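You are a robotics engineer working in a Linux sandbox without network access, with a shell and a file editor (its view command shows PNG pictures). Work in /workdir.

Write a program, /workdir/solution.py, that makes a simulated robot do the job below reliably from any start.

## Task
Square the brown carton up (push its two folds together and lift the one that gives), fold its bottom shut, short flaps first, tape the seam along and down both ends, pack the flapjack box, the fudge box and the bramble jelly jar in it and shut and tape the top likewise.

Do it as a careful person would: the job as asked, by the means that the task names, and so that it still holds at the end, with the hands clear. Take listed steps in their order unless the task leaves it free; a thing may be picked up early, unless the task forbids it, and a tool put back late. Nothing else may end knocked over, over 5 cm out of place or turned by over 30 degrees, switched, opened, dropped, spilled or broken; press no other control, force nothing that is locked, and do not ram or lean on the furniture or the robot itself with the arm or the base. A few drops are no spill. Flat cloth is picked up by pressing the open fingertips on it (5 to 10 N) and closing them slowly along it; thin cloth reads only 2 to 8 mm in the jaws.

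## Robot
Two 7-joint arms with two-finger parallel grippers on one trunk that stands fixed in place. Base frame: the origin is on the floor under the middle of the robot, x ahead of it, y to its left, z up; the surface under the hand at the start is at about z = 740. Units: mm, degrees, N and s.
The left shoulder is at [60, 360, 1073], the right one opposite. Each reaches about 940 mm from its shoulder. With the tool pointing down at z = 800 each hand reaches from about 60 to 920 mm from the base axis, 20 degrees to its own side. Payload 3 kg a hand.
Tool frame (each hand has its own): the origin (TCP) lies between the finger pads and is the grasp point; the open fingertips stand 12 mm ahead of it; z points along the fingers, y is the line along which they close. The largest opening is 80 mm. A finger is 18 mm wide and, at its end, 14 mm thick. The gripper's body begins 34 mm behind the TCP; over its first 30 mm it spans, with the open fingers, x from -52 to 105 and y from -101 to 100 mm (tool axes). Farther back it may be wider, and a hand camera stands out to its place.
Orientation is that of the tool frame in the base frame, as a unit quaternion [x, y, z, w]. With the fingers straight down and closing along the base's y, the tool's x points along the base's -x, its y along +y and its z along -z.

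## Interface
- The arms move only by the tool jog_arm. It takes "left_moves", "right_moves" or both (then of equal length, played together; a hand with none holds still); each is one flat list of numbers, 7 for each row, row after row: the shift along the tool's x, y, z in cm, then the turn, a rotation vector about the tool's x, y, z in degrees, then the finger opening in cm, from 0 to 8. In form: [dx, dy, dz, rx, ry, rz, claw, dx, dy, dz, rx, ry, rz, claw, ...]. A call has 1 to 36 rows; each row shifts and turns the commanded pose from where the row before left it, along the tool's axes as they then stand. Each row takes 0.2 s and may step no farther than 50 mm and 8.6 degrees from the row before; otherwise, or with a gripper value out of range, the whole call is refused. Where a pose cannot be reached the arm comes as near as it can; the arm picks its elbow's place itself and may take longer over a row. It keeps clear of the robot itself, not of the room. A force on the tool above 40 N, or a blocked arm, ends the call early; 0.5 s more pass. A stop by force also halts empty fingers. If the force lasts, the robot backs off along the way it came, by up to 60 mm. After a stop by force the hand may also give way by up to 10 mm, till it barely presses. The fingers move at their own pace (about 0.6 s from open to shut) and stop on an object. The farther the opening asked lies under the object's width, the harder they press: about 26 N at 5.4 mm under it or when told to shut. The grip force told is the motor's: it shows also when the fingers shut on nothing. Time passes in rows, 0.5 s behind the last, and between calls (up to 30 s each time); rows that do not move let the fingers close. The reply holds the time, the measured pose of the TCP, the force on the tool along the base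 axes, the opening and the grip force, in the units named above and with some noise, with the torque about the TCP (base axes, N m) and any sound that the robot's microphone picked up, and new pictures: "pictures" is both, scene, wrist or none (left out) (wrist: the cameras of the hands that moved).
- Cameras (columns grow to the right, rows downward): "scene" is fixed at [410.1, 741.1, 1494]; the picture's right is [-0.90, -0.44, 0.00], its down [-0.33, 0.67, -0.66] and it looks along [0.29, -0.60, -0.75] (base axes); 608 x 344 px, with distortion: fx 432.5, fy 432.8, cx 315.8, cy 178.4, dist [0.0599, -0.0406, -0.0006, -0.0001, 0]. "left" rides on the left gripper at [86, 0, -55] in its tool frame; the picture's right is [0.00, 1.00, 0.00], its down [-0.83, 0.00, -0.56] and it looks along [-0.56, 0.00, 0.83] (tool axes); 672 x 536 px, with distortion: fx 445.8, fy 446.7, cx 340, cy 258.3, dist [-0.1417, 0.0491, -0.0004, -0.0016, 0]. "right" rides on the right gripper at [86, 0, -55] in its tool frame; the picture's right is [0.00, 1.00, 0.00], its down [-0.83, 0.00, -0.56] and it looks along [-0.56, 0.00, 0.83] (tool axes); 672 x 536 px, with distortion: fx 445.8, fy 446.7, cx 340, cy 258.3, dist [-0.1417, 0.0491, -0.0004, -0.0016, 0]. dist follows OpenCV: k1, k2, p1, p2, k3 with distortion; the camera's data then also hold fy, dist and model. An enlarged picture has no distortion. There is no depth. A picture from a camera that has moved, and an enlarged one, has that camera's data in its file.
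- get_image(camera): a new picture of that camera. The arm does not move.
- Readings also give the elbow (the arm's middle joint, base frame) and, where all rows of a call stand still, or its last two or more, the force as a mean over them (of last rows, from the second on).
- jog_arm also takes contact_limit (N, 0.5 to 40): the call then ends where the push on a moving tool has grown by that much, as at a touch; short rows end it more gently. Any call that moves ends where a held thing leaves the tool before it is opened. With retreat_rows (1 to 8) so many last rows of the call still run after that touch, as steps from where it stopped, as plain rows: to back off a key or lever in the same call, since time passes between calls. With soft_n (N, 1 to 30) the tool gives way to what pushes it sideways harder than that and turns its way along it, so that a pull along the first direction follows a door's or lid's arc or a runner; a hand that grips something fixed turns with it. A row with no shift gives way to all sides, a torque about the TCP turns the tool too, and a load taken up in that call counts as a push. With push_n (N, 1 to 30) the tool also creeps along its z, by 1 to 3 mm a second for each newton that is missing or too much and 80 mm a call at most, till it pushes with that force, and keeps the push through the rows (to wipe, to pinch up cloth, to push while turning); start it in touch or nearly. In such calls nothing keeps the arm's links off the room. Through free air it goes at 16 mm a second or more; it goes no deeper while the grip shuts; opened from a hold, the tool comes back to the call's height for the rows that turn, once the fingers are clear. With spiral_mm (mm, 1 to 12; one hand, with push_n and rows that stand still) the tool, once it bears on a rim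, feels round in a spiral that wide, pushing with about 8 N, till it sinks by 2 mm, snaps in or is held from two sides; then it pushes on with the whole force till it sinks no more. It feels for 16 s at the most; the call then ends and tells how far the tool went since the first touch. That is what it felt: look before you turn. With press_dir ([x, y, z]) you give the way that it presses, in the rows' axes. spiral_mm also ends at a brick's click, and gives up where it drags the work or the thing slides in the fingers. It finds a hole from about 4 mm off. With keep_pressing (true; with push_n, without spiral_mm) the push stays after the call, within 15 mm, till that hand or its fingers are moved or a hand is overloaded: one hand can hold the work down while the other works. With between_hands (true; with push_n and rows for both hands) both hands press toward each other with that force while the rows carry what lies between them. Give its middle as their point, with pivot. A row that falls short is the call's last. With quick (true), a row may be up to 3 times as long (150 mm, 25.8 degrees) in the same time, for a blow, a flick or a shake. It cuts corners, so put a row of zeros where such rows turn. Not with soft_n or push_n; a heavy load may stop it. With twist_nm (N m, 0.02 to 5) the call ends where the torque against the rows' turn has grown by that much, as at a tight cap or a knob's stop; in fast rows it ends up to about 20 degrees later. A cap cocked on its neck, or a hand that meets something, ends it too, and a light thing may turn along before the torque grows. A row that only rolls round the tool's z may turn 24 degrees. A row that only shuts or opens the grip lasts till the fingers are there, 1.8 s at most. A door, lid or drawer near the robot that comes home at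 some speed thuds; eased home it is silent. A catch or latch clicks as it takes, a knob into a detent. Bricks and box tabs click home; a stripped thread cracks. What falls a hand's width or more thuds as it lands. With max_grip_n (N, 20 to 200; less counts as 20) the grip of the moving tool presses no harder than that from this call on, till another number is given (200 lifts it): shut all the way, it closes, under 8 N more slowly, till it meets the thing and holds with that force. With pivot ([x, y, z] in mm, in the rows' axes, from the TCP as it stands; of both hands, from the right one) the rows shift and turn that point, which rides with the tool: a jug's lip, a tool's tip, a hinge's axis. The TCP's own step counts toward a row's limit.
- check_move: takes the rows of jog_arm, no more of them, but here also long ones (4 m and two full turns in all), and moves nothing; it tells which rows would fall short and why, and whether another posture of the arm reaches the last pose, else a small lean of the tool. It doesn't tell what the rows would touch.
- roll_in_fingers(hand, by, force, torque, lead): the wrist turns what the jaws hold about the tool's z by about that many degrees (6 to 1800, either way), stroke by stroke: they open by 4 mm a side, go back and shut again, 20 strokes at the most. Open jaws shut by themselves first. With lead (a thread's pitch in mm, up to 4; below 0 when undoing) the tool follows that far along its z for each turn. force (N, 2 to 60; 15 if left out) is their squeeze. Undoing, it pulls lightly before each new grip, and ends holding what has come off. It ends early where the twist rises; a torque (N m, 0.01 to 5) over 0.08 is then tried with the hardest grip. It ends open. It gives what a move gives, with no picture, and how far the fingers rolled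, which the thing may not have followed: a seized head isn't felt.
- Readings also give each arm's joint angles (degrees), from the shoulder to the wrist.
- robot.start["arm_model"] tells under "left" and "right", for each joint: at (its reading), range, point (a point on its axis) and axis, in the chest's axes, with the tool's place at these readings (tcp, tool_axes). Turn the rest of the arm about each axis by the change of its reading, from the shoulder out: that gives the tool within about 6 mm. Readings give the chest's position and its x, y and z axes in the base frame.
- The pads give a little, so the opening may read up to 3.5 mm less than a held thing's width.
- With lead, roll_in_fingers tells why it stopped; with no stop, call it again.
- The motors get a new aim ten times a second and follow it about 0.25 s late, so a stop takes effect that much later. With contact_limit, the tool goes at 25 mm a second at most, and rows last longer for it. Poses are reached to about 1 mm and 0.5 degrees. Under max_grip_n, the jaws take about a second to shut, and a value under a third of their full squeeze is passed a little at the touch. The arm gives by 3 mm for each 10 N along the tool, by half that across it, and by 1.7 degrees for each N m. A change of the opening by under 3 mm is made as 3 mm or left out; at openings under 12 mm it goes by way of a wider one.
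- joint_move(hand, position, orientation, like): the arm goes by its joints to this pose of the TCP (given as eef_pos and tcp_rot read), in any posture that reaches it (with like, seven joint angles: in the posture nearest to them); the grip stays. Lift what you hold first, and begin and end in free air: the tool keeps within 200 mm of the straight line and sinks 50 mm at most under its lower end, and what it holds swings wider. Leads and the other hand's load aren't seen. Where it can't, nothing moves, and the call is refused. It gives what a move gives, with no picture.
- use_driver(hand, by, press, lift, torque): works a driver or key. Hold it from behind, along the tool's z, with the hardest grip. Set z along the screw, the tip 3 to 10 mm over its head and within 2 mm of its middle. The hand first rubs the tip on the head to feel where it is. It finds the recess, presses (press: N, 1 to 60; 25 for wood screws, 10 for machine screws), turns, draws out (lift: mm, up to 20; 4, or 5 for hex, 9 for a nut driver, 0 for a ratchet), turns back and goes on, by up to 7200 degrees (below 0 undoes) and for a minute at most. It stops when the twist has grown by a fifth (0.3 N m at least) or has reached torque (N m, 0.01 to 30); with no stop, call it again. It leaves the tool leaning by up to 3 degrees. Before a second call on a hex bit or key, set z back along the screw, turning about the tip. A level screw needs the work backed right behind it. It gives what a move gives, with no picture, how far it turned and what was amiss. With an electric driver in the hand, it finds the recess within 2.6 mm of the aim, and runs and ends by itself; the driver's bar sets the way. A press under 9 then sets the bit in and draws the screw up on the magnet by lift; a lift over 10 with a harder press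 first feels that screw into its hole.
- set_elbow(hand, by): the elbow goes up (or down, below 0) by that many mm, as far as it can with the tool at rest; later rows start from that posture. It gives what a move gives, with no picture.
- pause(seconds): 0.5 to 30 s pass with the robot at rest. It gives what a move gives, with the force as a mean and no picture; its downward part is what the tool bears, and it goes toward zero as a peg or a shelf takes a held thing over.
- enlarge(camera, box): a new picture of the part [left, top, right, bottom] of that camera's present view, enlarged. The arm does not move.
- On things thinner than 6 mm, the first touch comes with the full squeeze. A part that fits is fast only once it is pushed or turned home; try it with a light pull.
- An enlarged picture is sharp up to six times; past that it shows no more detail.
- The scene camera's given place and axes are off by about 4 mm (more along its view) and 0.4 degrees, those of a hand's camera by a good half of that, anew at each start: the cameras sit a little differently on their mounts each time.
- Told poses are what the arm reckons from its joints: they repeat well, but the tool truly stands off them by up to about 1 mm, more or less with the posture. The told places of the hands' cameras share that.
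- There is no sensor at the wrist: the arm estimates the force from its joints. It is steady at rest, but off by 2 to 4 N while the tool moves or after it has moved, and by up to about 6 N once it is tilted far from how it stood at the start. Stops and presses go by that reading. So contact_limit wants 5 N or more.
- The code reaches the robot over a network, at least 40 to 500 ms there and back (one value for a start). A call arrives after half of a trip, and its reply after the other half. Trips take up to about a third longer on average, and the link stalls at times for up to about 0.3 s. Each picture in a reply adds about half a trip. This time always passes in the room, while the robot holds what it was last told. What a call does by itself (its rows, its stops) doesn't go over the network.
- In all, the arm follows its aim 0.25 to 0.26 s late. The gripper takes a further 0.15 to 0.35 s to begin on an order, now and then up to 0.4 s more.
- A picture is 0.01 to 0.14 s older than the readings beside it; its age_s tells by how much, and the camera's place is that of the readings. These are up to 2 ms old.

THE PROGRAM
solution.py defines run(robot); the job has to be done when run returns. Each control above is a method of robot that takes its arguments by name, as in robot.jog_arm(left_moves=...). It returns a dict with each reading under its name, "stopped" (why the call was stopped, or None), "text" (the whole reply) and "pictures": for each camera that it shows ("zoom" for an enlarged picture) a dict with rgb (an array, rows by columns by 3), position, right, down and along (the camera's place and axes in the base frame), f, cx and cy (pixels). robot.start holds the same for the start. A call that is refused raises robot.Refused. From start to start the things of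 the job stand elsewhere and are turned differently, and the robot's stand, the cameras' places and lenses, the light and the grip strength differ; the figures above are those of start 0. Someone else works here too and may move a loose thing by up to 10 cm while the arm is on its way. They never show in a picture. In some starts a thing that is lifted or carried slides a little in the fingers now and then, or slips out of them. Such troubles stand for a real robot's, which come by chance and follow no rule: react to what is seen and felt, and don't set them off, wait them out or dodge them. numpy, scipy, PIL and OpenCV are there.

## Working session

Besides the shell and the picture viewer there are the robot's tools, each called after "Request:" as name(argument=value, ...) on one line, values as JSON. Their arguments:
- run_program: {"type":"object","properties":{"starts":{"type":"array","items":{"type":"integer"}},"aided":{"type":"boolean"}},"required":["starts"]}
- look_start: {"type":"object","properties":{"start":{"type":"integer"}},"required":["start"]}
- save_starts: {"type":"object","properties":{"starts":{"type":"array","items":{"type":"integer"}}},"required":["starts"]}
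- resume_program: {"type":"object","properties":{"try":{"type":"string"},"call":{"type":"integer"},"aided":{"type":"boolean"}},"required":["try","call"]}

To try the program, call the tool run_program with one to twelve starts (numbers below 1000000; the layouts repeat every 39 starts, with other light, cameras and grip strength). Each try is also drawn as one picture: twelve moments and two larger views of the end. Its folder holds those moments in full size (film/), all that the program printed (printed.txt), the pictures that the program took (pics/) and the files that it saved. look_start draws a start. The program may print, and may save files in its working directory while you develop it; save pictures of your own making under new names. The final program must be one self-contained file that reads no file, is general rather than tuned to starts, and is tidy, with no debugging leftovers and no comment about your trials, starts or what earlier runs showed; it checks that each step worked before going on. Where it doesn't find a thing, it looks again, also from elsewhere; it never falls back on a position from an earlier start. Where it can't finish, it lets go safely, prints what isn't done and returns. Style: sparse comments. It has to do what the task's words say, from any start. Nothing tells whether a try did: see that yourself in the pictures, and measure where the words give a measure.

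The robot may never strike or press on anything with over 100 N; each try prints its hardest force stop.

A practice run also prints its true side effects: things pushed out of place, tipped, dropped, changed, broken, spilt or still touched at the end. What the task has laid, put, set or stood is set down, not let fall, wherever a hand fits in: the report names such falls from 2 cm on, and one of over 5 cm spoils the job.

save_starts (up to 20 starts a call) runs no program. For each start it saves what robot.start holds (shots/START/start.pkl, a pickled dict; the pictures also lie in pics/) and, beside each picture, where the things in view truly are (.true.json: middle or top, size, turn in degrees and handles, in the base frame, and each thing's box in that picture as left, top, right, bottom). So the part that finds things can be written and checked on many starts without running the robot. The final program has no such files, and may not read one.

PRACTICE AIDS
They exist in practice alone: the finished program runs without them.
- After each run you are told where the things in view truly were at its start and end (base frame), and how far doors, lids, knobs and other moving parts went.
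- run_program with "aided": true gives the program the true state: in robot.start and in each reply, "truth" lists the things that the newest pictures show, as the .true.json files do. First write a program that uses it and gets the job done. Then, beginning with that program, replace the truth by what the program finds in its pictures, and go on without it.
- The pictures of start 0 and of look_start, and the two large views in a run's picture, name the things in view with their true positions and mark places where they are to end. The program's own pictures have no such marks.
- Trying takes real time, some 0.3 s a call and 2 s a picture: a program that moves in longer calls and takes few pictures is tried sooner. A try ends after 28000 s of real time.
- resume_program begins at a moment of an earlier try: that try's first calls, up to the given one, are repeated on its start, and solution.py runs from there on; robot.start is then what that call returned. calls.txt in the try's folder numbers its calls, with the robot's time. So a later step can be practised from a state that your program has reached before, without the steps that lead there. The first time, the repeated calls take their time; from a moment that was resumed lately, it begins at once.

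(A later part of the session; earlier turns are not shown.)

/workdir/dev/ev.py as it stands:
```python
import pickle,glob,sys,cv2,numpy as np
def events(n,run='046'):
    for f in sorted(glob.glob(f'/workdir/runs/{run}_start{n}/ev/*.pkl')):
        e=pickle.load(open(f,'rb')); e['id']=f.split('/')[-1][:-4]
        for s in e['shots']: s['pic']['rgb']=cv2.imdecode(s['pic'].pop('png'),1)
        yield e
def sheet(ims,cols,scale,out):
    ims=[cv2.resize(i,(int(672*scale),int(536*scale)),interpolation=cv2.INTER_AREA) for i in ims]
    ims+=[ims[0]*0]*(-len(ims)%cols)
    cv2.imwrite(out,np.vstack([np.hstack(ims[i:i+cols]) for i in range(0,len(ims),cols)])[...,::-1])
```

```bash
cd /workdir; sed -n 400,800p src/50_job.py
```

```text
        if not best[0]:
            raise Trouble('there is no room to square the carton up')
        return best[1:]

    def drag_flat(self, there):
        def make(yaw, h):
            here, press = self.flat.pose, planar(0, LENGTH - WIDTH, yaw, 12) @ facing(-Z, -X)
            return {h: [shift(0, 0, z) @ T @ press for T, z in ((here, 150), (here, 25), (here, 4), (there, 4), (there, 150))]}

        (h, path), = self.approach(self.flat, make, 80, list(itertools.product((0, 60, -60), HANDS))).items()
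        self.bot.go(h, path[1], grip=80)
        self.bot.go(h, path[2], step=7)
        self.note('pressed')
        self.bot.go(h, path[3], step=10)
        self.bot.go(h, path[4])
        self.flat.pose = there
        self.locate(self.flat)

    def square_up(self):
        bot = self.bot
        for attempt in range(3):
            start, *style = self.choose_squaring()
            if apart(start, self.flat.pose) > 4:
                self.drag_flat(start)
            else:
                break
        plan = self.approach(self.flat, lambda: squaring_plan(self.flat.pose, *style), 60)
        with self.trying():
            bot.move(part(plan, 1, 3), dict.fromkeys(HANDS, 60), step=25)
            self.note('tare')
            bot.move(part(plan, 3, 5), step=5)
            self.note('lift')
            bot.move(part(plan, 5, 14), step=12, swing=4, leeway=8)
            self.note('open')
            bot.go('right', *plan['right'][14:], step=30, leeway=40)
            bot.go('left', *plan['left'][14:20], step=12, leeway=15)
            self.note('over')
            bot.wait(14)
            bot.go('left', *plan['left'][18:13:-1], *plan['left'][20:], step=20, leeway=40)
        self.about[0], self.carton.pose = self.carton, style[0]
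        self.carton.becomes(OPEN, OPEN, lying=True)
        if not self.sees(self.carton) or abs(self.carton.form[0]) > 15:
            self.about[0] = self.flat
            self.locate(self.flat)
            raise Trouble('the carton did not square up')
        self.note('squared')

    def slide(self, there):
        bot = self.bot
        styles = [(pitch, camera_up) for pitch in (0, -35, 35) for camera_up in (False, True)]
        plan = self.approach_both(partial(sliding_path, self.carton, there), styles, 80)
        bot.move(part(plan, 1, 2), dict.fromkeys(HANDS, 80), step=30)
        bot.move(part(plan, 2, 6), step=8, swing=4)
        bot.move(part(plan, 6), step=35)
        self.carton.pose = there
        self.locate(self.carton)
        self.note('slid')

    def tip_over(self):
        bot, carton = self.bot, self.carton

        def path(h, pitch):
            return tipping_path(carton, carton.pose, self.work, h, pitch)

        if apart(carton.pose, self.work) > 20 and self.pairings(path, PITCHES, 40, carton)[0] < .3:
            self.slide(self.work)
        plan = self.approach_both(path, PITCHES, 40)
        with self.trying():
            bot.move(part(plan, 1, 2), dict.fromkeys(HANDS, 40), step=30)
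            self.note('tare')
            bot.move(part(plan, 2, 3), step=8)
            self.note('squeezed')
            bot.move(part(plan, 3, -4), step=20, swing=5, leeway=5)
            self.note('turned')
            bot.move(part(plan, -4, -2), step=5, leeway=5)
            bot.move(part(plan, -2), step=35, leeway=40)
        carton.pose = self.work
        self.expect('the carton did not tip over', *((carton.down, carton.up) if carton.lying else (carton.up, carton.down, True)))
        self.note('tipped')

    def spread_long_flaps(self):
        bot, carton = self.bot, self.carton
        if apart(carton.pose, self.work) > 20:
            self.slide(self.work)
        plan = self.approach(carton, lambda: spreading_plan(carton.frame), 60)
        bot.move(part(plan, 1, 2), dict.fromkeys(HANDS, 60), step=25)
        bot.move(part(plan, 2, -4), step=12)
        bot.wait(3)
        bot.move(part(plan, -4), step=25)
        self.expect('the long flaps did not stay spread', SPREAD)
        self.note('spread')

    def fold_short_flaps(self):
        """Each flap is bent past shut and held, so that it stays low."""
        bot, carton = self.bot, self.carton
        plan = self.approach(carton, lambda: short_flaps_plan(carton.frame), 0)
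        bot.move(part(plan, 1, 2), dict.fromkeys(HANDS, 0), step=20)
        bot.move(part(plan, 2, -5), step=12, leeway=15)
        self.note('short')
        bot.wait(4)
        bot.move(part(plan, -5), step=25)
        self.expect('the short flaps did not stay folded', TUCKED)
        self.note('rest')

    def fold_long_flaps(self):
        bot, carton = self.bot, self.carton
        self.approach(carton, lambda: in_turns(pinning_legs(carton.frame)), {'left': 80, 'right': 60})
        pins, plan = pinning_legs(carton.frame)[0][1], long_flaps_plan(carton.frame)
        if max(carton.form[1::2]) > 20:
            pins = pins[:1] * 3
        bot.go('left', *pins[1:], grip=80, step=15)
        self.note('pinned')
        for h in HANDS[::-1]:
            if h == 'left':
                carton.form = (*carton.form[:3], AJAR[0], carton.form[4])
                bot.go(h, pins[1], pins[0])
                self.ready([{h: plan[h]}], 60, carton, again=False)
            bot.go(h, *plan[h][1:3], grip=60, step=30)
            bot.go(h, *plan[h][3:-5], step=12)
            self.note('long')
        bot.wait(3)
        bot.move(part(plan, -5), step=25)
        self.expect('the long flaps did not stay folded', AJAR)
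        self.note('rest')

    def grasp(self, thing, h, lift, width, balls=()):
        """Shuts the fingers on the thing and lifts it."""
        bot = self.bot
        bot.go(h, bot.aim[h], grip=0)
        bot.wait(1)
        if abs(bot.width(h) - width) > 7:
            bot.go(h, bot.aim[h], lift[0], grip=width + 24, step=10)
            raise Trouble('the fingers did not get the %s' % thing.name)
        self.about.remove(thing)
        bot.holds(h, thing.solids(), balls)
        self.held = h, thing, [*lift[::-1], bot.aim[h]]
        bot.go(h, *lift, step=25)
        self.note('%s %.1f %.1f' % (thing.name, bot.width(h), bot.now[h + '_grasp_force']))
        self.feel_load(width)

    def feel_load(self, width):
        if self.bot.width(self.held[0]) < width - 10:
            raise Dropped('the %s slipped out of the fingers' % self.held[1].name)

    def set_down(self, path):
        """Lowers what is held along the path, lets go and draws the hand back."""
        bot, h = self.bot, self.held[0]
        bot.go(h, *path[1:-1], step=30)
        bot.go(h, path[-1], step=8)
        self.note('down')
        bot.go(h, path[-1], grip=bot.width(h) + (23 if self.held[1] is self.gun else 14))
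        bot.wait(.5)
        bot.holds(h)
        self.held = None
        bot.go(h, *path[-2::-1], step=30)

    def put_back(self):
        h, thing, path = self.held
        self.ready([{h: path}])
        self.set_down(path)
        self.about.append(thing)
        self.note('put back')

    def take_gun(self):
        bot, gun = self.bot, self.gun
        self.locate(gun)
        path = self.approach(gun, lambda: {'right': [shift(0, 0, z) @ gun.pose @ ROLLER @ GRIP for z in (200, 55, 0, 25, 260)]}, 45, lead=1)['right']
        bot.go('right', *path[1:3], grip=45, step=20)
        self.grasp(gun, 'right', path[3:], 22, GUN_BALLS)

    def gun_grip(self):
        """The hand from the roller, as the gun now sits in the fingers."""
        hand = self.bot.measured('right')
        roller = self.eyes.held_gun(self.gun, hand @ inv(ROLLER @ GRIP)) @ shift(0, 0, -Gun.height) @ ROLLER
        slid = np.linalg.norm((roller - hand @ inv(GRIP))[:3, 3])
        self.bot.note('slid %.1f' % slid)
        if slid > 35:
            raise Trouble('the tape gun has slid in the fingers')
        return GRIP if slid < 8 else inv(roller) @ hand

    def lay_tape(self):
        """True if the tape was heard to unwind on every face and to be cut. Where it is not heard, the gun presses harder."""
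        bot, carton = self.bot, self.carton
        self.approach(carton, lambda: in_turns(taping_legs(carton.frame).values()), {'left': 80})
        self.feel_load(22)
        paces = {'above': 45, 'come': 30, 'far': 5, 'aside': 30, 'along': 10, 'near': 4, 'off': 20, 'let go': 40, 'leave': 30}
        faces = {'far': 'far', 'up': 'far', 'begin': 'seam', 'along': 'seam', 'near': 'near', 'down': 'near', 'cut': 'blade'}
        depths, whole = dict(TAPE_DEPTHS), True
        legs = partial(taping_legs, carton.frame, depths, self.gun_grip())
        for name in legs():
            h, path = legs()[name]
            bot.go(h, *path, grip={'above': 80, 'aside': 70}.get(name), step=paces.get(name, 8), swing=5 if h == 'right' else 8)
            while name in faces and ('snap' if name == 'cut' else 'rip') not in bot.now.get('heard', ''):
                if depths[faces[name]] >= 13:
                    whole = False
                    break
                depths[faces[name]] += 2
                self.note('deeper')
                bot.go(h, legs()[name][1][-1])
            self.feel_load(22)
            self.note(name)
        return whole

    def tape(self):
        self.take_gun()
        whole = self.lay_tape()
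        self.put_back()
        self.expect('the tape does not hold the flaps', SHUT)
        self.note('taped')
        if not (whole and self.eyes.taped(self.carton)):
            raise Trouble('the tape does not lie along the seam and down both ends')

    def picks(self, good, holds, hands):
        """The holds and hands with which the good is easy to take, the best first."""
        found = []
        for hold, h in itertools.product(holds, hands):
            found.append((self.ease({h: picking_path(good, hold)}, good.size[1] + 14, good), hold, h))
            if sum(score > .6 for score, *_ in found) == 3:
                break
        return [pick for score, *pick in sorted(found, key=lambda f: -min(f[0], .6)) if score > .15]

    def carry(self, good, picks, places):
        """Takes the good by one of the picks and lets it go at the end of one of the paths that `places` gives for that hold."""
        (h, path), = self.approach(good, lambda hold, h: {h: picking_path(good, hold)}, good.size[1] + 14, picks, lead=1).items()
        hold = inv(good.middle(good.pose, good.form)) @ path[2]
        self.bot.go(h, *path[1:3], step=15)
        self.grasp(good, h, path[3:], good.size[1])
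        path = self.approach(self.about[0], lambda k: {h: places(hold)[k]}, None, [(k,) for k in range(len(places(hold)))])[h]
        self.feel_load(good.size[1])
        self.set_down(path)
        T = path[-1] @ inv(hold)
        good.pose, good.form = planar(*T[:2, 3], yaw_of(T), BOARD_LEVEL), (0, 0, T[2, 3] - good.height - BOARD_LEVEL)
        self.note('placed')

    def packing_holds(self, good):
        if isinstance(good, Jar):
            return [] if good.lying else [planar(0, 0, a, good.height - 5) @ facing(-Z, -X) for a in (0, -45, 45, -90, 90, 180)]
        return [planar(x, 0, a, good.height - 6) @ turn(Y, -20) @ facing(-Z, X) for x in (0, -12, 12) for a in (180, 0)]

    def packing_paths(self, good, hold=None):
        """The boxes go one on the other in the middle, the only place where the hand fits in; the jar stands beside them."""
        flapjack, fudge, jar = self.goods
        floor = self.carton.frame @ shift(0, 0, -LONG_WALL)
        if good is jar:
            ends = [[floor @ shift(x, 0, z) @ facing(-Z, -X) for x, z in ((53, 100), (57, 72.5))]]
        else:
            level, hold = good.height + (flapjack.size[2] if good is fudge else 0), self.packing_holds(good)[1]
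            ends = [[floor @ planar(x, 5 * side, 90 * side, level + z) @ hold for x, z in ((0, 25), (-6, 2))] for side in (1, -1)]
        return [[raised(end[0], CARRY_LEVEL)] + end for end in ends]

    @contextlib.contextmanager
    def foreseeing(self):
        """Within this, the carton is taken to stand at the place of work, ready to be packed."""
        real, self.carton = (self.about[0], self.carton), Carton()
        self.about[0], self.carton.pose = self.carton, self.work
        self.carton.becomes(SPREAD, SHUT)
        try:
            yield
        finally:
            self.about[0], self.carton = real

    def free_spot(self, good, hold, h, hands):
        """A path that stands the good on a free spot where one of the hands can take it for packing."""
        sample = type(good)(good.name, good.colours[0], *good.size)
        with self.foreseeing():
            near = self.carton.solids() + [Box(self.work, FOOTPRINT.min(0) - 15, FOOTPRINT.max(0) + 15)]
        near += self.solids(good)
        spots = [self.board.pose @ shift(v, u, 0) for v in range(-130, 131, 65) for u in range(-180, 361, 45)]
        rooms = [margin([(0, 0, 5), (0, 0, 150)], [T, T], near) for T in spots]
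        for k, yaw in itertools.product(np.argsort(rooms)[:-17:-1], range(0, 360, 45)):
            sample.pose = spots[k] @ turn(Z, yaw)
            T = sample.pose @ shift(0, 0, good.height + 1.5) @ hold
            path = [raised(T, CARRY_LEVEL), shift(0, 0, 30) @ T, T]
            if margin(sample.solids()[0].points(15), [ORIGIN] * 2, near) > 18 and self.ease({h: path}, good.size[1] + 14, good) > .4:
                with self.foreseeing():
                    if any(self.ease({hand: picking_path(sample, grip)}, good.size[1] + 14, good) > .3
                           for hand in hands for grip in self.packing_holds(sample)[:2]):
                        return path

    def set_aside(self, good, hands):
        """Stands the good upright where it is easier to take. False if it cannot be."""
        if good.lying:
            holds = [turn(Y, -62) @ shift(0, 0, 8) @ facing(-Z, X)]
        elif isinstance(good, Jar):
            holds = [planar(0, 0, a, good.height - 12) @ turn(Y, tilt) @ facing(-Z, X) for tilt in (0, -25, -45) for a in range(0, 360, 45)]
        else:
            holds = [planar(x * good.size[0], 0, a, good.height - 10) @ turn(X, skew) @ turn(Y, tilt) @ facing(-Z, X)
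                     for skew in (0, 10, -10, 20, -20) for x in (0, -.25, .25) for tilt in (0, -25, -45) for a in (0, 180)]
        for pick in self.picks(good, holds, HANDS):
            path = self.free_spot(good, *pick, hands)
            if path:
                self.carry(good, [pick], lambda hold: [path])
                self.about.append(good)
                self.locate(good)
                return True
        return False

    def packers(self, good):
        return [h for h in HANDS if any(self.ease({h: path}, 50, self.carton, *self.goods) > .15 for path in self.packing_paths(good))]

    def make_room(self):
        """Goods that are in the carton's way, or could not be taken from beside its spread flaps, are set aside."""
        for good in self.goods:
            room = margin(FOOTPRINT, [self.work] * 2, good.solids())
            if room < 170:
                with self.foreseeing():
                    hands = self.packers(good)
                    blocked = room < 20 or not (good.lying or self.picks(good, self.packing_holds(good), hands))
                self.bot.note('room', good.name, round(room), hands, blocked)
                if blocked:
                    self.locate(good)
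                    self.set_aside(good, hands)

    def put_in(self, good):
        hands = self.packers(good)
        self.locate(good)
        for _ in range(3):
            picks = self.picks(good, self.packing_holds(good), hands)
            if picks:
                return self.carry(good, picks, partial(self.packing_paths, good))
            # Either the good itself is set aside, or what stands in the way.
            near = sorted((other for other in self.goods if other in self.about), key=lambda other: apart(other.pose, good.pose, 0))
            if not any(self.set_aside(other, hands) for other in near[:2]):
                break
        raise Trouble('the %s is out of reach' % good.name)

    def pack(self, good):
        carton, eyes = self.carton, self.eyes
        if good in self.about:
            self.put_in(good)
        hands = sorted(HANDS, key=lambda h: apart(self.bot.aim[h], carton.pose, 0))
        if eyes.shows(good, carton, [eyes.view(hands[0])]):
            return
        for h in hands:
            if eyes.shows(good, carton, self.view_of(h, carton.frame[:3, 3], vec(125, 160, 90) * SIDE[h] + yaw_of(carton.pose), (20, 30), 330)):
                return
        self.about.append(good)
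        raise Trouble('the %s does not show in the carton' % good.name)

    def recover(self, trouble):
        """Takes the hands off the work; what one of them still holds is put back."""
        bot = self.bot
        if self.held and (isinstance(trouble, Dropped) or bot.width(self.held[0]) < 10):
            h, thing, path = self.held
            thing.pose = shift(*(bot.aim[h] - path[-1])[:2, 3], 0) @ thing.pose
            if thing is self.gun or min(solid.distance(thing.pose[:3, 3] + 20 * Z) for solid in self.carton.solids()) > 0:
                self.about.append(thing)
            bot.holds(h)
            bot.opening[h], self.held = 80, None
        for h in HANDS:
            with contextlib.suppress(Trouble):
                back = bot.aim[h] @ shift(0, 0, -20)
                bot.go(h, back, raised(back, max(back[2, 3], min(back[2, 3] + 120, CARRY_LEVEL + 40))), step=20)
        if self.held:
            self.put_back()

    @contextlib.contextmanager
    def trying(self):
        """For moves that must not be made twice: if one goes wrong they end, and the look that follows tells what came of them."""
        try:
            yield
        except Trouble as trouble:
            self.note('TROUBLE (trying) %s' % trouble)
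            self.recover(trouble)

    def persist(self, step):
        for tries_left in (2, 1, 0):
            try:
                return step()
            except Trouble as trouble:
                self.note('TROUBLE %s' % trouble)
                self.recover(trouble)
                if not tries_left:
                    raise

    def do(self):
        closing = [self.fold_short_flaps, self.fold_long_flaps]
        stages = [('square the carton up', [self.survey, self.choose_station, self.make_room, self.square_up]),
                  ('fold the bottom shut', [self.tip_over, self.spread_long_flaps, *closing]), ('tape the bottom', [self.tape]),
                  ('turn the carton over', [self.tip_over, self.tip_over, self.make_room, self.spread_long_flaps]),
                  *[('pack the ' + good.name, [partial(self.pack, good)]) for good in self.goods],
                  ('fold the top shut', closing), ('tape the top', [self.tape])]
        try:
            while stages:
                for step in stages[0][1]:
                    self.persist(step)
                del stages[0]
        except (Trouble, self.bot.robot.Refused) as trouble:
            print('Stopped: %s. Not done: %s.' % (trouble, ', '.join(name for name, _ in stages)))
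        if self.board.pose is not None:
            with contextlib.suppress(Trouble):
                self.rest(*HANDS)


def run(robot):
    Job(robot).do()
```

```bash
cd /workdir; cat dev/hook.py dev/dry.py dev/e.py dev/off.py dev/drys.sh dev/sm.sh dev/lg.sh dev/build.sh
```

```text
# ---------------------------------------------------------------- dev hooks
import os, pickle, time, re
np.set_printoptions(precision=1, suppress=True, linewidth=200)
LOG=open('log.txt','w'); os.makedirs('ev',exist_ok=True); os.makedirs('st',exist_ok=True)
def log(*a): print(*a,file=LOG,flush=True)
def ii(v): return '('+','.join('%d'%round(float(a)) for a in v)+')'
DRY='tmp/dry' in os.getcwd()
TR={}; DEV={'n':0,'job':None,'t0':time.time(),'last':time.time(),'limit':4800,'bias':{h:np.zeros(3) for h in HANDS},'cpu':0,'ev':0,'fresh':set()}
def take(r):
    t=r.get('truth')
    if t:
        things=t['things'] if isinstance(t,dict) else t
        for a in things: TR[a['name'].replace('brown carton ','')]=a
        DEV['fresh']={a['name'] for a in things}
_call=Bot.call
def call(self,name,**kw):
    DEV['n']+=1; DEV['cpu']+=time.time()-DEV['last']; DEV['last']=None
    q0={h:self.joints(h) for h in HANDS}; T0=dict(self.aim)
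    try: r=_call(self,name,**kw)
    finally: DEV['last']=time.time()
    take(r)
    if DEV['n']>1300 or time.time()-DEV['t0']>DEV['limit']: log('WATCHDOG calls/time'); os._exit(1)
    if name=='jog_arm' and not DRY:
        for h in HANDS:
            if h+'_moves' in kw:
                q,T=q0[h],T0[h]
                for m in np.reshape(kw[h+'_moves'],(-1,7)): T=T@pose(m[:3]*10,cv2.Rodrigues(np.radians(m[3:6]))[0]); q=self.arm[h].solve(q,T,2)[0][0]
                if np.abs(self.joints(h)-q).max()>12: log('  ! %d swerve'%DEV['n'],h,ii(q0[h]),ii(q),ii(self.joints(h)),'other',ii(self.joints(OTHER[h])))
    if name=='joint_move' and np.abs(self.joints(kw['hand'])-kw['like']).max()>12: log('  ! %d other posture'%DEV['n'],kw['hand'],ii(kw['like']),ii(self.joints(kw['hand'])))
    std=('time','eef_pos','tcp_rot','contact_force','wrist_torque','gripper_width','grasp_force','joint angles','elbow','chest','text','pictures','truth','stopped','arm_model','joints allow','so far','mean force','taken')
    extra={k:v for k,v in r.items() if not any(t in k for t in std)}
    if r.get('stopped') or extra: log('  !',DEV['n'],name,(r.get('stopped') or '')[:110],str(extra)[:300])
    return r
Bot.call=call
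class Loader(pickle.Unpickler):
    def persistent_load(self,name): return globals()[name] if isinstance(name,str) else load_view(*name)
class Dumper(pickle.Pickler):
    def persistent_id(self,o):
        if isinstance(o,View): return (o.file,o.name)
        return o.__name__ if isinstance(o,type) and globals().get(o.__name__) is o and o.__module__==Job.__module__ else None
def dump(o,name):
    if not DRY:
        with open(name,'wb') as f: Dumper(f).dump(o)
def load_view(file,name):
    p,hidden=Loader(open(file,'rb')).load(); p['rgb']=cv2.imdecode(p.pop('png'),1)
    v=View.__new__(View); _view_init(v,p,DEV['cameras'][name],hidden); v.file,v.name=file,name; return v
_view_init=View.__init__
def view_init(self,picture,camera,hidden):
    _view_init(self,picture,camera,hidden)
    self.name=[k for k,c in DEV['cameras'].items() if c is camera][0]; self.file=os.path.abspath('ev/v%03d_%s.pkl'%(DEV['n'],self.name))
    p=dict(picture); p['png']=cv2.imencode('.png',p.pop('rgb'))[1]; dump((p,hidden),self.file)
View.__init__=view_init
def tplanar(name,z=752,dyaw=0):
    t=[v for k,v in TR.items() if k.endswith(name)][0]; return planar(*t['centre'][:2],t['yaw']+dyaw,z)
def t_pose(j,th):
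    if th is j.board: return tplanar('packing board',dyaw=90),()
    if th is j.flat: return tplanar('brown carton',dyaw=90)@shift(0,-115,0),()
    if th is j.gun: return tplanar('tape gun'),(0,0)
    if th is j.carton:
        f,bk=vec(*TR['brown carton']['centre']),vec(*TR['back wall']['centre']); exp=th.pose
        if th.lying: d=vec(*TR['front top flap']['centre'])-TR['front bottom flap']['centre'] if abs(TR.get('front bottom flap',{}).get('now',0))<20 else (f-bk)@turn(Z,90)[:3,:3]; a=np.degrees(np.arctan2(d[1],d[0]))
        else: a=TR['brown carton']['yaw']
        return planar(*(f+bk)[:2]/2,yaw_of(exp)+wrap(a-yaw_of(exp),180),752),th.form
    t=TR[th.name]; B=j.board.pose; T=planar(*t['centre'][:2],t['yaw'],752); dz=t['centre'][2]-752-th.height; tilt=t.get('tilt',0)
    if tilt>45: return planar(*t['centre'][:2],yaw_of(B)+92,752),(0,90,dz)
    if isinstance(th,Jar): return shift(T[:3,3]),(0,0,0)
    a=Rotation.from_matrix((inv(T)@turn(B[:3,0],-tilt)@T)[:3,:3]).as_euler('XYZ',degrees=True)
    return T,(a[0],a[1],dz)
def error(th):
    try: T,form=t_pose(DEV['job'],th); D=inv(T)@th.pose
    except Exception: return None,''
    return (T,form),'err(%.1f,%.1f,%.1f)'%(D[0,3],D[1,3],0 if isinstance(th,Jar) and not th.lying else wrap(yaw_of(D),180))
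def spy(name):
    inner=getattr(Eyes,name)
    def outer(self,thing,*a):
        before=copy.copy(thing); DEV['ev']+=1; k=DEV['ev']; DEV['notes']=[]
        r=inner(self,thing,*a); notes=DEV.pop('notes'); truth,e=error(thing) if name in('find','unmoved') and thing.pose is not None else (None,'')
        dump(dict(kind=name,thing=before,args=a,result=r,after=thing,truth=truth,TR=TR,board=self.board,cameras={k:(c.cast,c.slip) for k,c in self.cameras.items()}),'ev/e%03d_%03d.pkl'%(DEV['n'],k))
        moved='moved %d'%apart(before.pose,thing.pose,1) if before.pose is not None and apart(before.pose,thing.pose,1)>6 else ''
        log('    %s%d e%d'%('' if (not np.any(r) if name=='stayed' else np.all(r)) else 'NO ',DEV['n'],k),*notes,e,moved,ii(thing.form) if name=='find' and len(thing.form) else ii(r) if name=='stayed' else '')
        return r
    setattr(Eyes,name,outer)
def note(self,tag):
    b=self.bot; c=TR.get('brown carton',{}); Bi=inv(self.board.pose) if self.board.pose is not None else ORIGIN; F={h:vec(*b.now[h+'_contact_force']) for h in HANDS}
    if tag in('tare','come'): DEV['bias']=F
    if tag in('tare','above','aside','round','off','let go','leave','steady'): return
    if tag.startswith('survey'): tag+=' board %s flat %s'%(error(self.board)[1],error(self.flat)[1])
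    s=' '.join('%s e%s F%s'%(h[0],ii(b.measured(h)[:3,3]-b.aim[h][:3,3]),ii(F[h]-DEV['bias'][h])) for h in HANDS)
    w=' '.join('%s%s'%(n[:2],ii(apply(Bi,TR[n]['centre']))) for n in ('brown carton','back wall') if n in TR)
    log(DEV['n'],'%.0fs'%b.now['time'],tag,s,'|',w,c.get('yaw'),c.get('tilt'),' '.join(''.join(w[0] for w in n.split())+'=%.0f'%t['now'] for n,t in sorted(TR.items()) if 'now' in t and abs(t['now'])>1 and n!='back wall'))
Job.note=note
Bot.note=lambda self,*a: DEV['notes'].extend(a) if 'notes' in DEV else log('   ',*a)
_persist=Job.persist
def persist(self,step):
    b=self.bot; name=getattr(step,'__name__','pack'); DEV['step']=DEV.get('step',-1)+1
    if DEV['step']<DEV.get('skip',0): return
    log('== %d %s call %d real %.0f cpu %.0f'%(DEV['step'],name,DEV['n'],time.time()-DEV['t0'],DEV['cpu']))
    dump((DEV['n'],DEV['step'],b.aim,b.opening,TR,{k:v for k,v in self.__dict__.items() if k not in('bot','eyes')},{k:(c.cast,c.slip) for k,c in self.eyes.cameras.items()}),'st/%d.pkl'%DEV['step'])
    return _persist(self,step)
Job.persist=persist
def start(robot,res=None):
    j=Job(robot); DEV['job']=j; DEV['cameras']=j.eyes.cameras
    for name in('find','unmoved','stayed','taped','shows'): spy(name)
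    if res:
        DEV['n'],DEV['skip'],j.bot.aim,j.bot.opening,T,d,cams=Loader(open('/workdir/runs/%s/st/%d.pkl'%res,'rb')).load(); TR.update(T); j.__dict__.update(d); j.eyes.board=j.board
        for k,(cast,slip) in cams.items(): j.eyes.cameras[k].cast,j.eyes.cameras[k].slip=cast,slip
    take(robot.start)
    return j
def watchdog():
    while True:
        time.sleep(5); last=DEV['last']
        if last and time.time()-last>600: log('WATCHDOG compute'); os._exit(1)
def run(robot):
    import threading; threading.Thread(target=watchdog,daemon=True).start()
    try: experiment(robot)
    except Exception:
        import traceback; log(*[l for l in traceback.format_exc().splitlines() if 'File' in l or l[:1] not in ' '][-6:])
    log('end call',DEV['n'],'real %.0f s cpu %.0f'%(time.time()-DEV['t0'],DEV['cpu']))
"""dry run: a fake robot that only follows kinematically"""
import sys,pickle,json,glob,os,numpy as np
_d='/workdir/tmp/dry_start%s'%(sys.argv[1] if len(sys.argv)>1 else ''); os.makedirs(_d,exist_ok=True); os.chdir(_d)
exec(open('/workdir/solution.py').read())
class Fake:
    class Refused(Exception): pass
    def __init__(s,n):
        s.start=pickle.load(open(f'/workdir/shots/{n}/start.pkl','rb'))
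        s.start['truth']=[t for f in glob.glob(f'/workdir/shots/{n}/pics/*.true.json') for t in json.load(open(f))['things']]
        s.q={h:vec(*s.start[h+'_joint angles']) for h in HANDS}; s.arm={h:Arm(h,vec(60,360*SIDE[h],1073)) for h in HANDS}
        s.T={h:pose(s.start[h+'_eef_pos'],Rotation.from_quat(s.start[h+'_tcp_rot']).as_matrix()) for h in HANDS}; s.t=0; s.w={h:80 for h in HANDS}; s.obj={h:0 for h in HANDS}; s.gap=1e3
    def reply(s):
        r={'stopped':None,'time':s.t,'pictures':s.start['pictures']}
        for h in HANDS:
            r[h+'_eef_pos']=s.T[h][:3,3]; r[h+'_tcp_rot']=Rotation.from_matrix(s.T[h][:3,:3]).as_quat(); r[h+'_joint angles']=s.q[h]
            r[h+'_contact_force']=[0,0,0]; r[h+'_gripper_width']=max(s.w[h],s.obj[h]); r[h+'_grasp_force']=0
        return r
    def jog_arm(s,left_moves=None,right_moves=None,**kw):
        M={h:np.reshape(m,(-1,7)) for h,m in zip(HANDS,(left_moves,right_moves)) if m}; gap=1e3; bad=0; worst=()
        for i in range(len(next(iter(M.values())))):
            for h,m in M.items():
                assert np.linalg.norm(m[i,:3])<=5 and np.linalg.norm(m[i,3:6])<=8.6
                s.T[h]=s.T[h]@pose(m[i,:3]*10,Rotation.from_rotvec(np.radians(m[i,3:6])).as_matrix()); s.w[h]=m[i,6]*10
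                q,e=s.arm[h].solve(s.q[h],s.T[h]); s.q[h]=q[0]; b=max(e[0],-20*slack(q)[0]); worst=(h,i,ii(q[0]),'%.0f'%e[0]) if b>bad else worst; bad=max(bad,b)
            s.t+=.2
            P=[s.arm[h].balls(s.q[h])[0][:-3] for h in HANDS]
            G=np.linalg.norm(P[0][:,None,:3]-P[1][None,:,:3],axis=-1)-P[0][:,None,3]-P[1][None,:,3]
            if G.min()<gap: gap=G.min(); who=np.unravel_index(G.argmin(),G.shape)
        if gap<10 or bad>1: log('  ?? call',DEV['n'],'arm gap %.0f bad %.0f'%(gap,bad),ii(who),*worst)
        s.t+=.7; return dict(s.reply(),heard='rip, snap') if s.obj['right']==22 else s.reply()
    def joint_move(s,hand,position,orientation,like):
        s.T[hand]=pose(position,Rotation.from_quat(orientation).as_matrix()); s.q[hand]=vec(*like); s.t+=2.5; return s.reply()
    def pause(s,seconds): s.t+=seconds; return s.reply()
    def get_image(s,camera): return s.reply()
HB=np.array([(0,0,-130,48),(0,0,-165,46),(0,-62,-128,26),(0,90,-115,15),(88,0,-64,20),(50,0,-82,8),(-41,0,-62,18)]+[(0,y,z,21) for y in(-81,-40,0,40,81) for z in(-54,-88)],float)
def why(bot,plan,boxes,grip={},near=()):
    tr={}
    log('  WHY freedom %.2f'%bot.freedom(plan,grip,near))
    for h,path in plan.items():
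        arm=bot.arm[h]; Q=arm.postures(path[0])
        if not len(Q): log('  WHY',h,'no posture'); continue
        rows=[]
        for q in Q:
            t=[q]; ms=[0]
            poses,legs=dense({0:path},60,12)
            for T,leg in zip(poses[0],legs):
                q,m=arm.solve(q,T); q=q[0]; t[leg:]=[q]; ms[leg:]=[m[0]]
            t=np.array(t); cl=arm.clearance(t,boxes,len(BALLS)); rows.append((min(cl.min()/30,slack(t).min(),1-max(ms),(t[:,3].min()-22)/15),t,cl,ms))
        sc,t,cl,ms=max(rows,key=lambda r:r[0]); tr[h]=arm.balls(t)
        log('  WHY',h,'%.2f'%sc,ii(t[0]),'clear',ii(cl),'slack',ii(20*slack(t)),'q4',ii(t[:,3]),'miss',ii(ms))
        log('  WHY ways',[('%.2f'%w.score,len(w.swings)) for w in bot.ways(h,path,boxes,boxes)])
        log('  WHY    now',ii(bot.joints(h)),'clear now %d'%arm.clearance(bot.joints(h),boxes)[0],'at start %d'%arm.clearance(t[0],boxes)[0])
    if len(tr)==2:
        n=min(len(t) for t in tr.values()); log('  WHY gap',ii(gap_between(tr['left'][:n],tr['right'][:n])))
_ready=Bot.ready
def ready(self,plans,grip,fu,near,touched=(),moved=(),tries=3):
    boxes=[*fu,*near,*touched]
    try: return _ready(self,plans,grip,fu,near,touched,moved,tries)
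    except NoWay:
        if len(plans)<5 or os.environ.get('WHY'): why(self,plans[0],boxes,grip,near)
        raise
Bot.ready=ready
def d_truth(th):
    j=DEV['job']
    try: return t_pose(j,th)
    except (IndexError,KeyError):
        return (planar(*{2:(682,49),3:(725,36)}[N],0,752) if th is j.board else j.board.pose@planar(4,-303,5)),th.form
def d_find(self,th,views,*a):
    if th.pose is None:
        th.pose,th.form=d_truth(th)
        if isinstance(th,Jar): th.lies(th.form[1]>45)
    elif isinstance(th,Jar): th.lies(th.form[1]>45)
    th.views=views
    return True
def d_find_board(j):
    j.board.pose=d_truth(j.board)[0]; j.flat.pose=d_truth(j.flat)[0]; return []
class DFinder:
    def __init__(s,th,*a): s.thing=th
    def search(s,seeds,*a): return 1,seeds[0]
if not os.environ.get('SEE'):
    Eyes.view=lambda self,name,reply=None: self.bot.call('get_image',camera=name) and name
    Job.find_board=d_find_board; Finder=DFinder; balance=lambda *a:None; fit=lambda g,**k:[Fit(x[1],(),1,1,99) for x in g]
Eyes.find=d_find; Eyes.unmoved=Eyes.taped=Eyes.shows=lambda *a:True
Eyes.stayed=lambda *a:np.zeros(5,bool); Eyes.held_gun=lambda self,gun,T:gun.middle(T,gun.form)
spy=lambda name:None
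_grasp,_holds=Job.grasp,Bot.holds
def grasp(self,thing,h,lift,width,*a): self.bot.robot.obj[h]=width; return _grasp(self,thing,h,lift,width,*a)
def holds(self,h,solids=(),balls=()):
    if not solids: self.robot.obj[h]=0
    return _holds(self,h,solids,balls)
Job.grasp,Bot.holds=grasp,holds
if __name__=='__main__':
    N=int(sys.argv[1]); run(Fake(N)); print(''.join(l for l in open('log.txt') if 'heard' not in l))
def experiment(robot):
    start(robot).do()
# offline: loads src + hook loader.  ev(run,k) -> event dict ; pic(run,'v127_left') -> rgb
import glob,os,sys,pickle,time
os.makedirs('/workdir/tmp/dry_off',exist_ok=True); os.chdir('/workdir/tmp/dry_off')
for f in sorted(glob.glob('/workdir/src/*.py'))+['/workdir/dev/hook.py']: exec(compile(open(f).read(),f,'exec'))
DEV['cameras']=collections.defaultdict(Camera)
_lv=load_view
def load_view(file,name):
    if not os.path.exists(file): file='/workdir/runs/%s/ev/%s'%(DEV['run'],os.path.basename(file))
    return _lv(file,name)
def evs(run): return sorted(glob.glob('/workdir/runs/%s/ev/e*.pkl'%run))
def ev(run,k):
    DEV['run']=run; DEV['cameras']=collections.defaultdict(Camera)
    f=k if isinstance(k,str) else glob.glob('/workdir/runs/%s/ev/e*_%03d.pkl'%(run,k))[0]
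    e=Loader(open(f,'rb')).load()
    for n,(c,s) in e['cameras'].items(): DEV['cameras'][n].cast,DEV['cameras'][n].slip=c,s
    return e
def pic(run,name):
    p,_=Loader(open('/workdir/runs/%s/ev/%s.pkl'%(run,name),'rb')).load(); return cv2.imdecode(p['png'],1)
def rgb_of(v): return cv2.imdecode(Loader(open(v.file,'rb')).load()[0]['png'],1)
def sheet(ims,cols,scale,out='/workdir/tmp/a.png'):
    ims=[cv2.resize(i,(int(672*scale),int(536*scale)),interpolation=cv2.INTER_AREA) for i in ims]
    ims+=[ims[0]*0]*(-len(ims)%cols)
    cv2.imwrite(out,np.vstack([np.hstack(ims[i:i+cols]) for i in range(0,len(ims),cols)])[...,::-1])
class FB:
    def __init__(s): s.notes=[]
    def note(s,*a): s.notes.append(' '.join(map(str,a)))
# drys.sh N...: dry runs, two at a time; prints only the weak spots
export OMP_NUM_THREADS=1
one() { timeout 200 python3 dev/dry.py $1 | sed 's/ l e(.*//; s/ \[(.[lr].*//' | awk -v n=$1 'BEGIN{printf "%s:",n} /^==/{next} /station|squaring/{k=$1; last[k]=$0; next} /ready/{k=$2+1; gsub(/.*\[|\].*/,""); split($0,a,", "); if(a[k]<0.3) w=w" "a[k]; next} /\?\?/{w=w" gap"$6"/"$8; next} /TROUBLE/{printf " %s",$0; next} /^[0-9]+ [0-9]+s /{if(w!="") printf " %s[%s ]",$3,w; if($3=="pressed"||$3=="slid") printf " %s",$3; w=""; next} /off|WHY|slid 0|room.*False/{next} /^end call/{printf " (%s,%ss)",$3,$5; next} {printf " %s",$0} END{print " |" last["station"] last["squaring"] w}' | sed 's/  */ /g' | cut -c1-${W:-420}; }
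for n in "$@"; do one $n & if [ $(jobs -r | wc -l) -ge 2 ]; then wait -n; fi; done; wait
# sm.sh RUNDIR: only the oddities of a log
f=runs/$1/log.txt
awk '/^==/{step=$2" "$3; next} /ready|station|squaring/{next} /heard/&&!/thud|crack/{next}
 / e[0-9]+ /{bad=($1=="NO"); if(match($0,/err\([^)]*\)/)){split(substr($0,RSTART+4,RLENGTH-5),e,","); if(e[1]*e[1]+e[2]*e[2]>12||e[3]*e[3]>9) bad=1} if(match($0,/moved [0-9]+/)&&substr($0,RSTART+6,RLENGTH-6)+0>27) bad=1; if(bad) print step": "$0; next}
 /^[0-9]+ [0-9]+s /&&!/TROUBLE|deeper/{next} {print step": "$0}' $f | sed "s/ l e(.*//; s/  */ /g; s/'//g; s/np.int64//g" | cut -c1-${2:-190} | head -${3:-22}; cat runs/$1/printed.txt | cut -c1-150
# lg.sh RUN_DIR FROM_CALL TO_CALL: the log without the planner's lines
awk -v a=$2 -v b=${3:-9999} '/^[0-9]+ /{n=$1} /^  ! /{n=$2} n>=a&&n<=b' runs/$1/log.txt | grep -v "ready\|station" | sed 's/ ba([^)]*)//; s/ e(/(/g; s/ F(/F(/g' | cut -c1-${4:-170}
cd /workdir; cat src/*.py dev/hook.py dev/e.py > solution.py; python3 -m py_compile solution.py
```

```bash
cd /workdir; ls shots | sort -n | tr '\n' ' '; ls shots/0 shots/0/pics; cat dev/vt.py; cat dev/ed.py; ls runs | tail -12
```

```text
0 1 2 3 4 5 6 7 8 9 10 11 12 13 14 15 16 17 18 19 20 21 22 23 24 25 26 27 28 29 30 31 32 33 34 35 36 37 38 shots/0:
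pics
start.pkl

shots/0/pics:
000_left.json
000_left.png
000_left.true.json
000_right.json
000_right.png
000_right.true.json
000_scene.json
000_scene.png
000_scene.true.json
import sys,time,os; sys.path.insert(0,'/workdir/dev')
from ev import *
for f in sorted(glob.glob('/workdir/src/*.py')): exec(compile(open(f).read(),f,'exec'))
np.set_printoptions(precision=1, suppress=True, linewidth=200)
def make(name,state):
    th={'flat carton':Flat,'carton':Carton,'tape gun':Gun,'packing board':Board,'flapjack box':lambda:Good('flapjack box','green',115,50,40),'fudge box':lambda:Good('fudge box','pink',85,48,36),'bramble jelly jar':lambda:Jar('bramble jelly jar','red',52,52,63)}[name]()
    th.__dict__.update(state); return th
def fingers(T,w): return [Box(T@p.pose,p.lo,p.hi) for p in hand_parts(w)[3:]]
def views(e,cams): return [View(s['pic'],cams[s['cam']],fingers(s['T'][s['cam']],s['w'][s['cam']])) for s in e['shots'] if not(s['loaded'] and s['cam']=='right')]
def draw(f,T,form,reach=3,ev=False):
    out=[]; E={e.view:e for e in f.edges(T,form,reach)}
    for v,m in zip(f.views,f.maps):
        g=np.clip(128+300*v.chroma,0,255); im=np.dstack([g[...,0],0*g[...,0]+128,g[...,1]]).astype(np.uint8)
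        if ev: im=np.repeat((128+90*m).astype(np.uint8)[...,None],3,2)
        im=np.ascontiguousarray(im*v.clear[...,None])
        for _,_,h in v.hulls(wires(f.thing.marks(T,form))): cv2.polylines(im,[np.int32(16*h)],True,(255,255,0),1,cv2.LINE_AA,4)
        if v in E:
            for p in E[v].pixels: cv2.circle(im,np.int32(16*p),28,(255,0,0),-1,cv2.LINE_AA,4)
        out.append(im)
    return out
def err(T,Tt,period=360): D=inv(Tt)@T; return vec(D[0,3],D[1,3],wrap(yaw_of(D),period))
def calibrated(ev,verbose=True):
    cams={h:Camera() for h in HANDS}; V=views(ev[0],cams)+views(ev[1],cams)
    b=Board(); b.pose=ev[0]['board']; balance(V,b); fl=Flat()
    r=fit([(Finder(b,V),b.pose,(),()),(Finder(fl,V),ev[0]['truth'][0],(),())],cameras=list(cams.values()),reaches=(12,8,5,4,3))
    if verbose: print('board',err(r[0].pose,b.pose),r[0][2:],'flat',err(r[1].pose,ev[0]['truth'][0]),r[1][2:],[(c.cast*100,c.slip[:3],c.slip[3:]*10) for c in cams.values()])
    return cams,V,r,b,fl
def ii(v): return '('+','.join('%d'%round(float(a)) for a in v)+')'
class FB:
    notes=[]
    def note(s,*a): s.notes.append(' '.join(map(str,a)))
def eyes_for(B):
    b=Board(); b.pose=B; return Eyes(FB(),b)
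def edit(p,pairs):
    p='/workdir/'+p; s=open(p).read()
    for a,b in pairs:
        assert s.count(a)==1,(p,a,s.count(a)); s=s.replace(a,b)
    open(p,'w').write(s)
def between(p,a,b,new):
    p='/workdir/'+p; s=open(p).read(); assert s.count(a)==1,(a,s.count(a)); i=s.index(a); j=s.index(b,i+1) if b else len(s); open(p,'w').write(s[:i]+new+s[j:])
051_start70
051_start77
052_start42
052_start44
052_start46
052_start51
052_start53
052_start57
052_start60
052_start62
052_start73
052_start77
```

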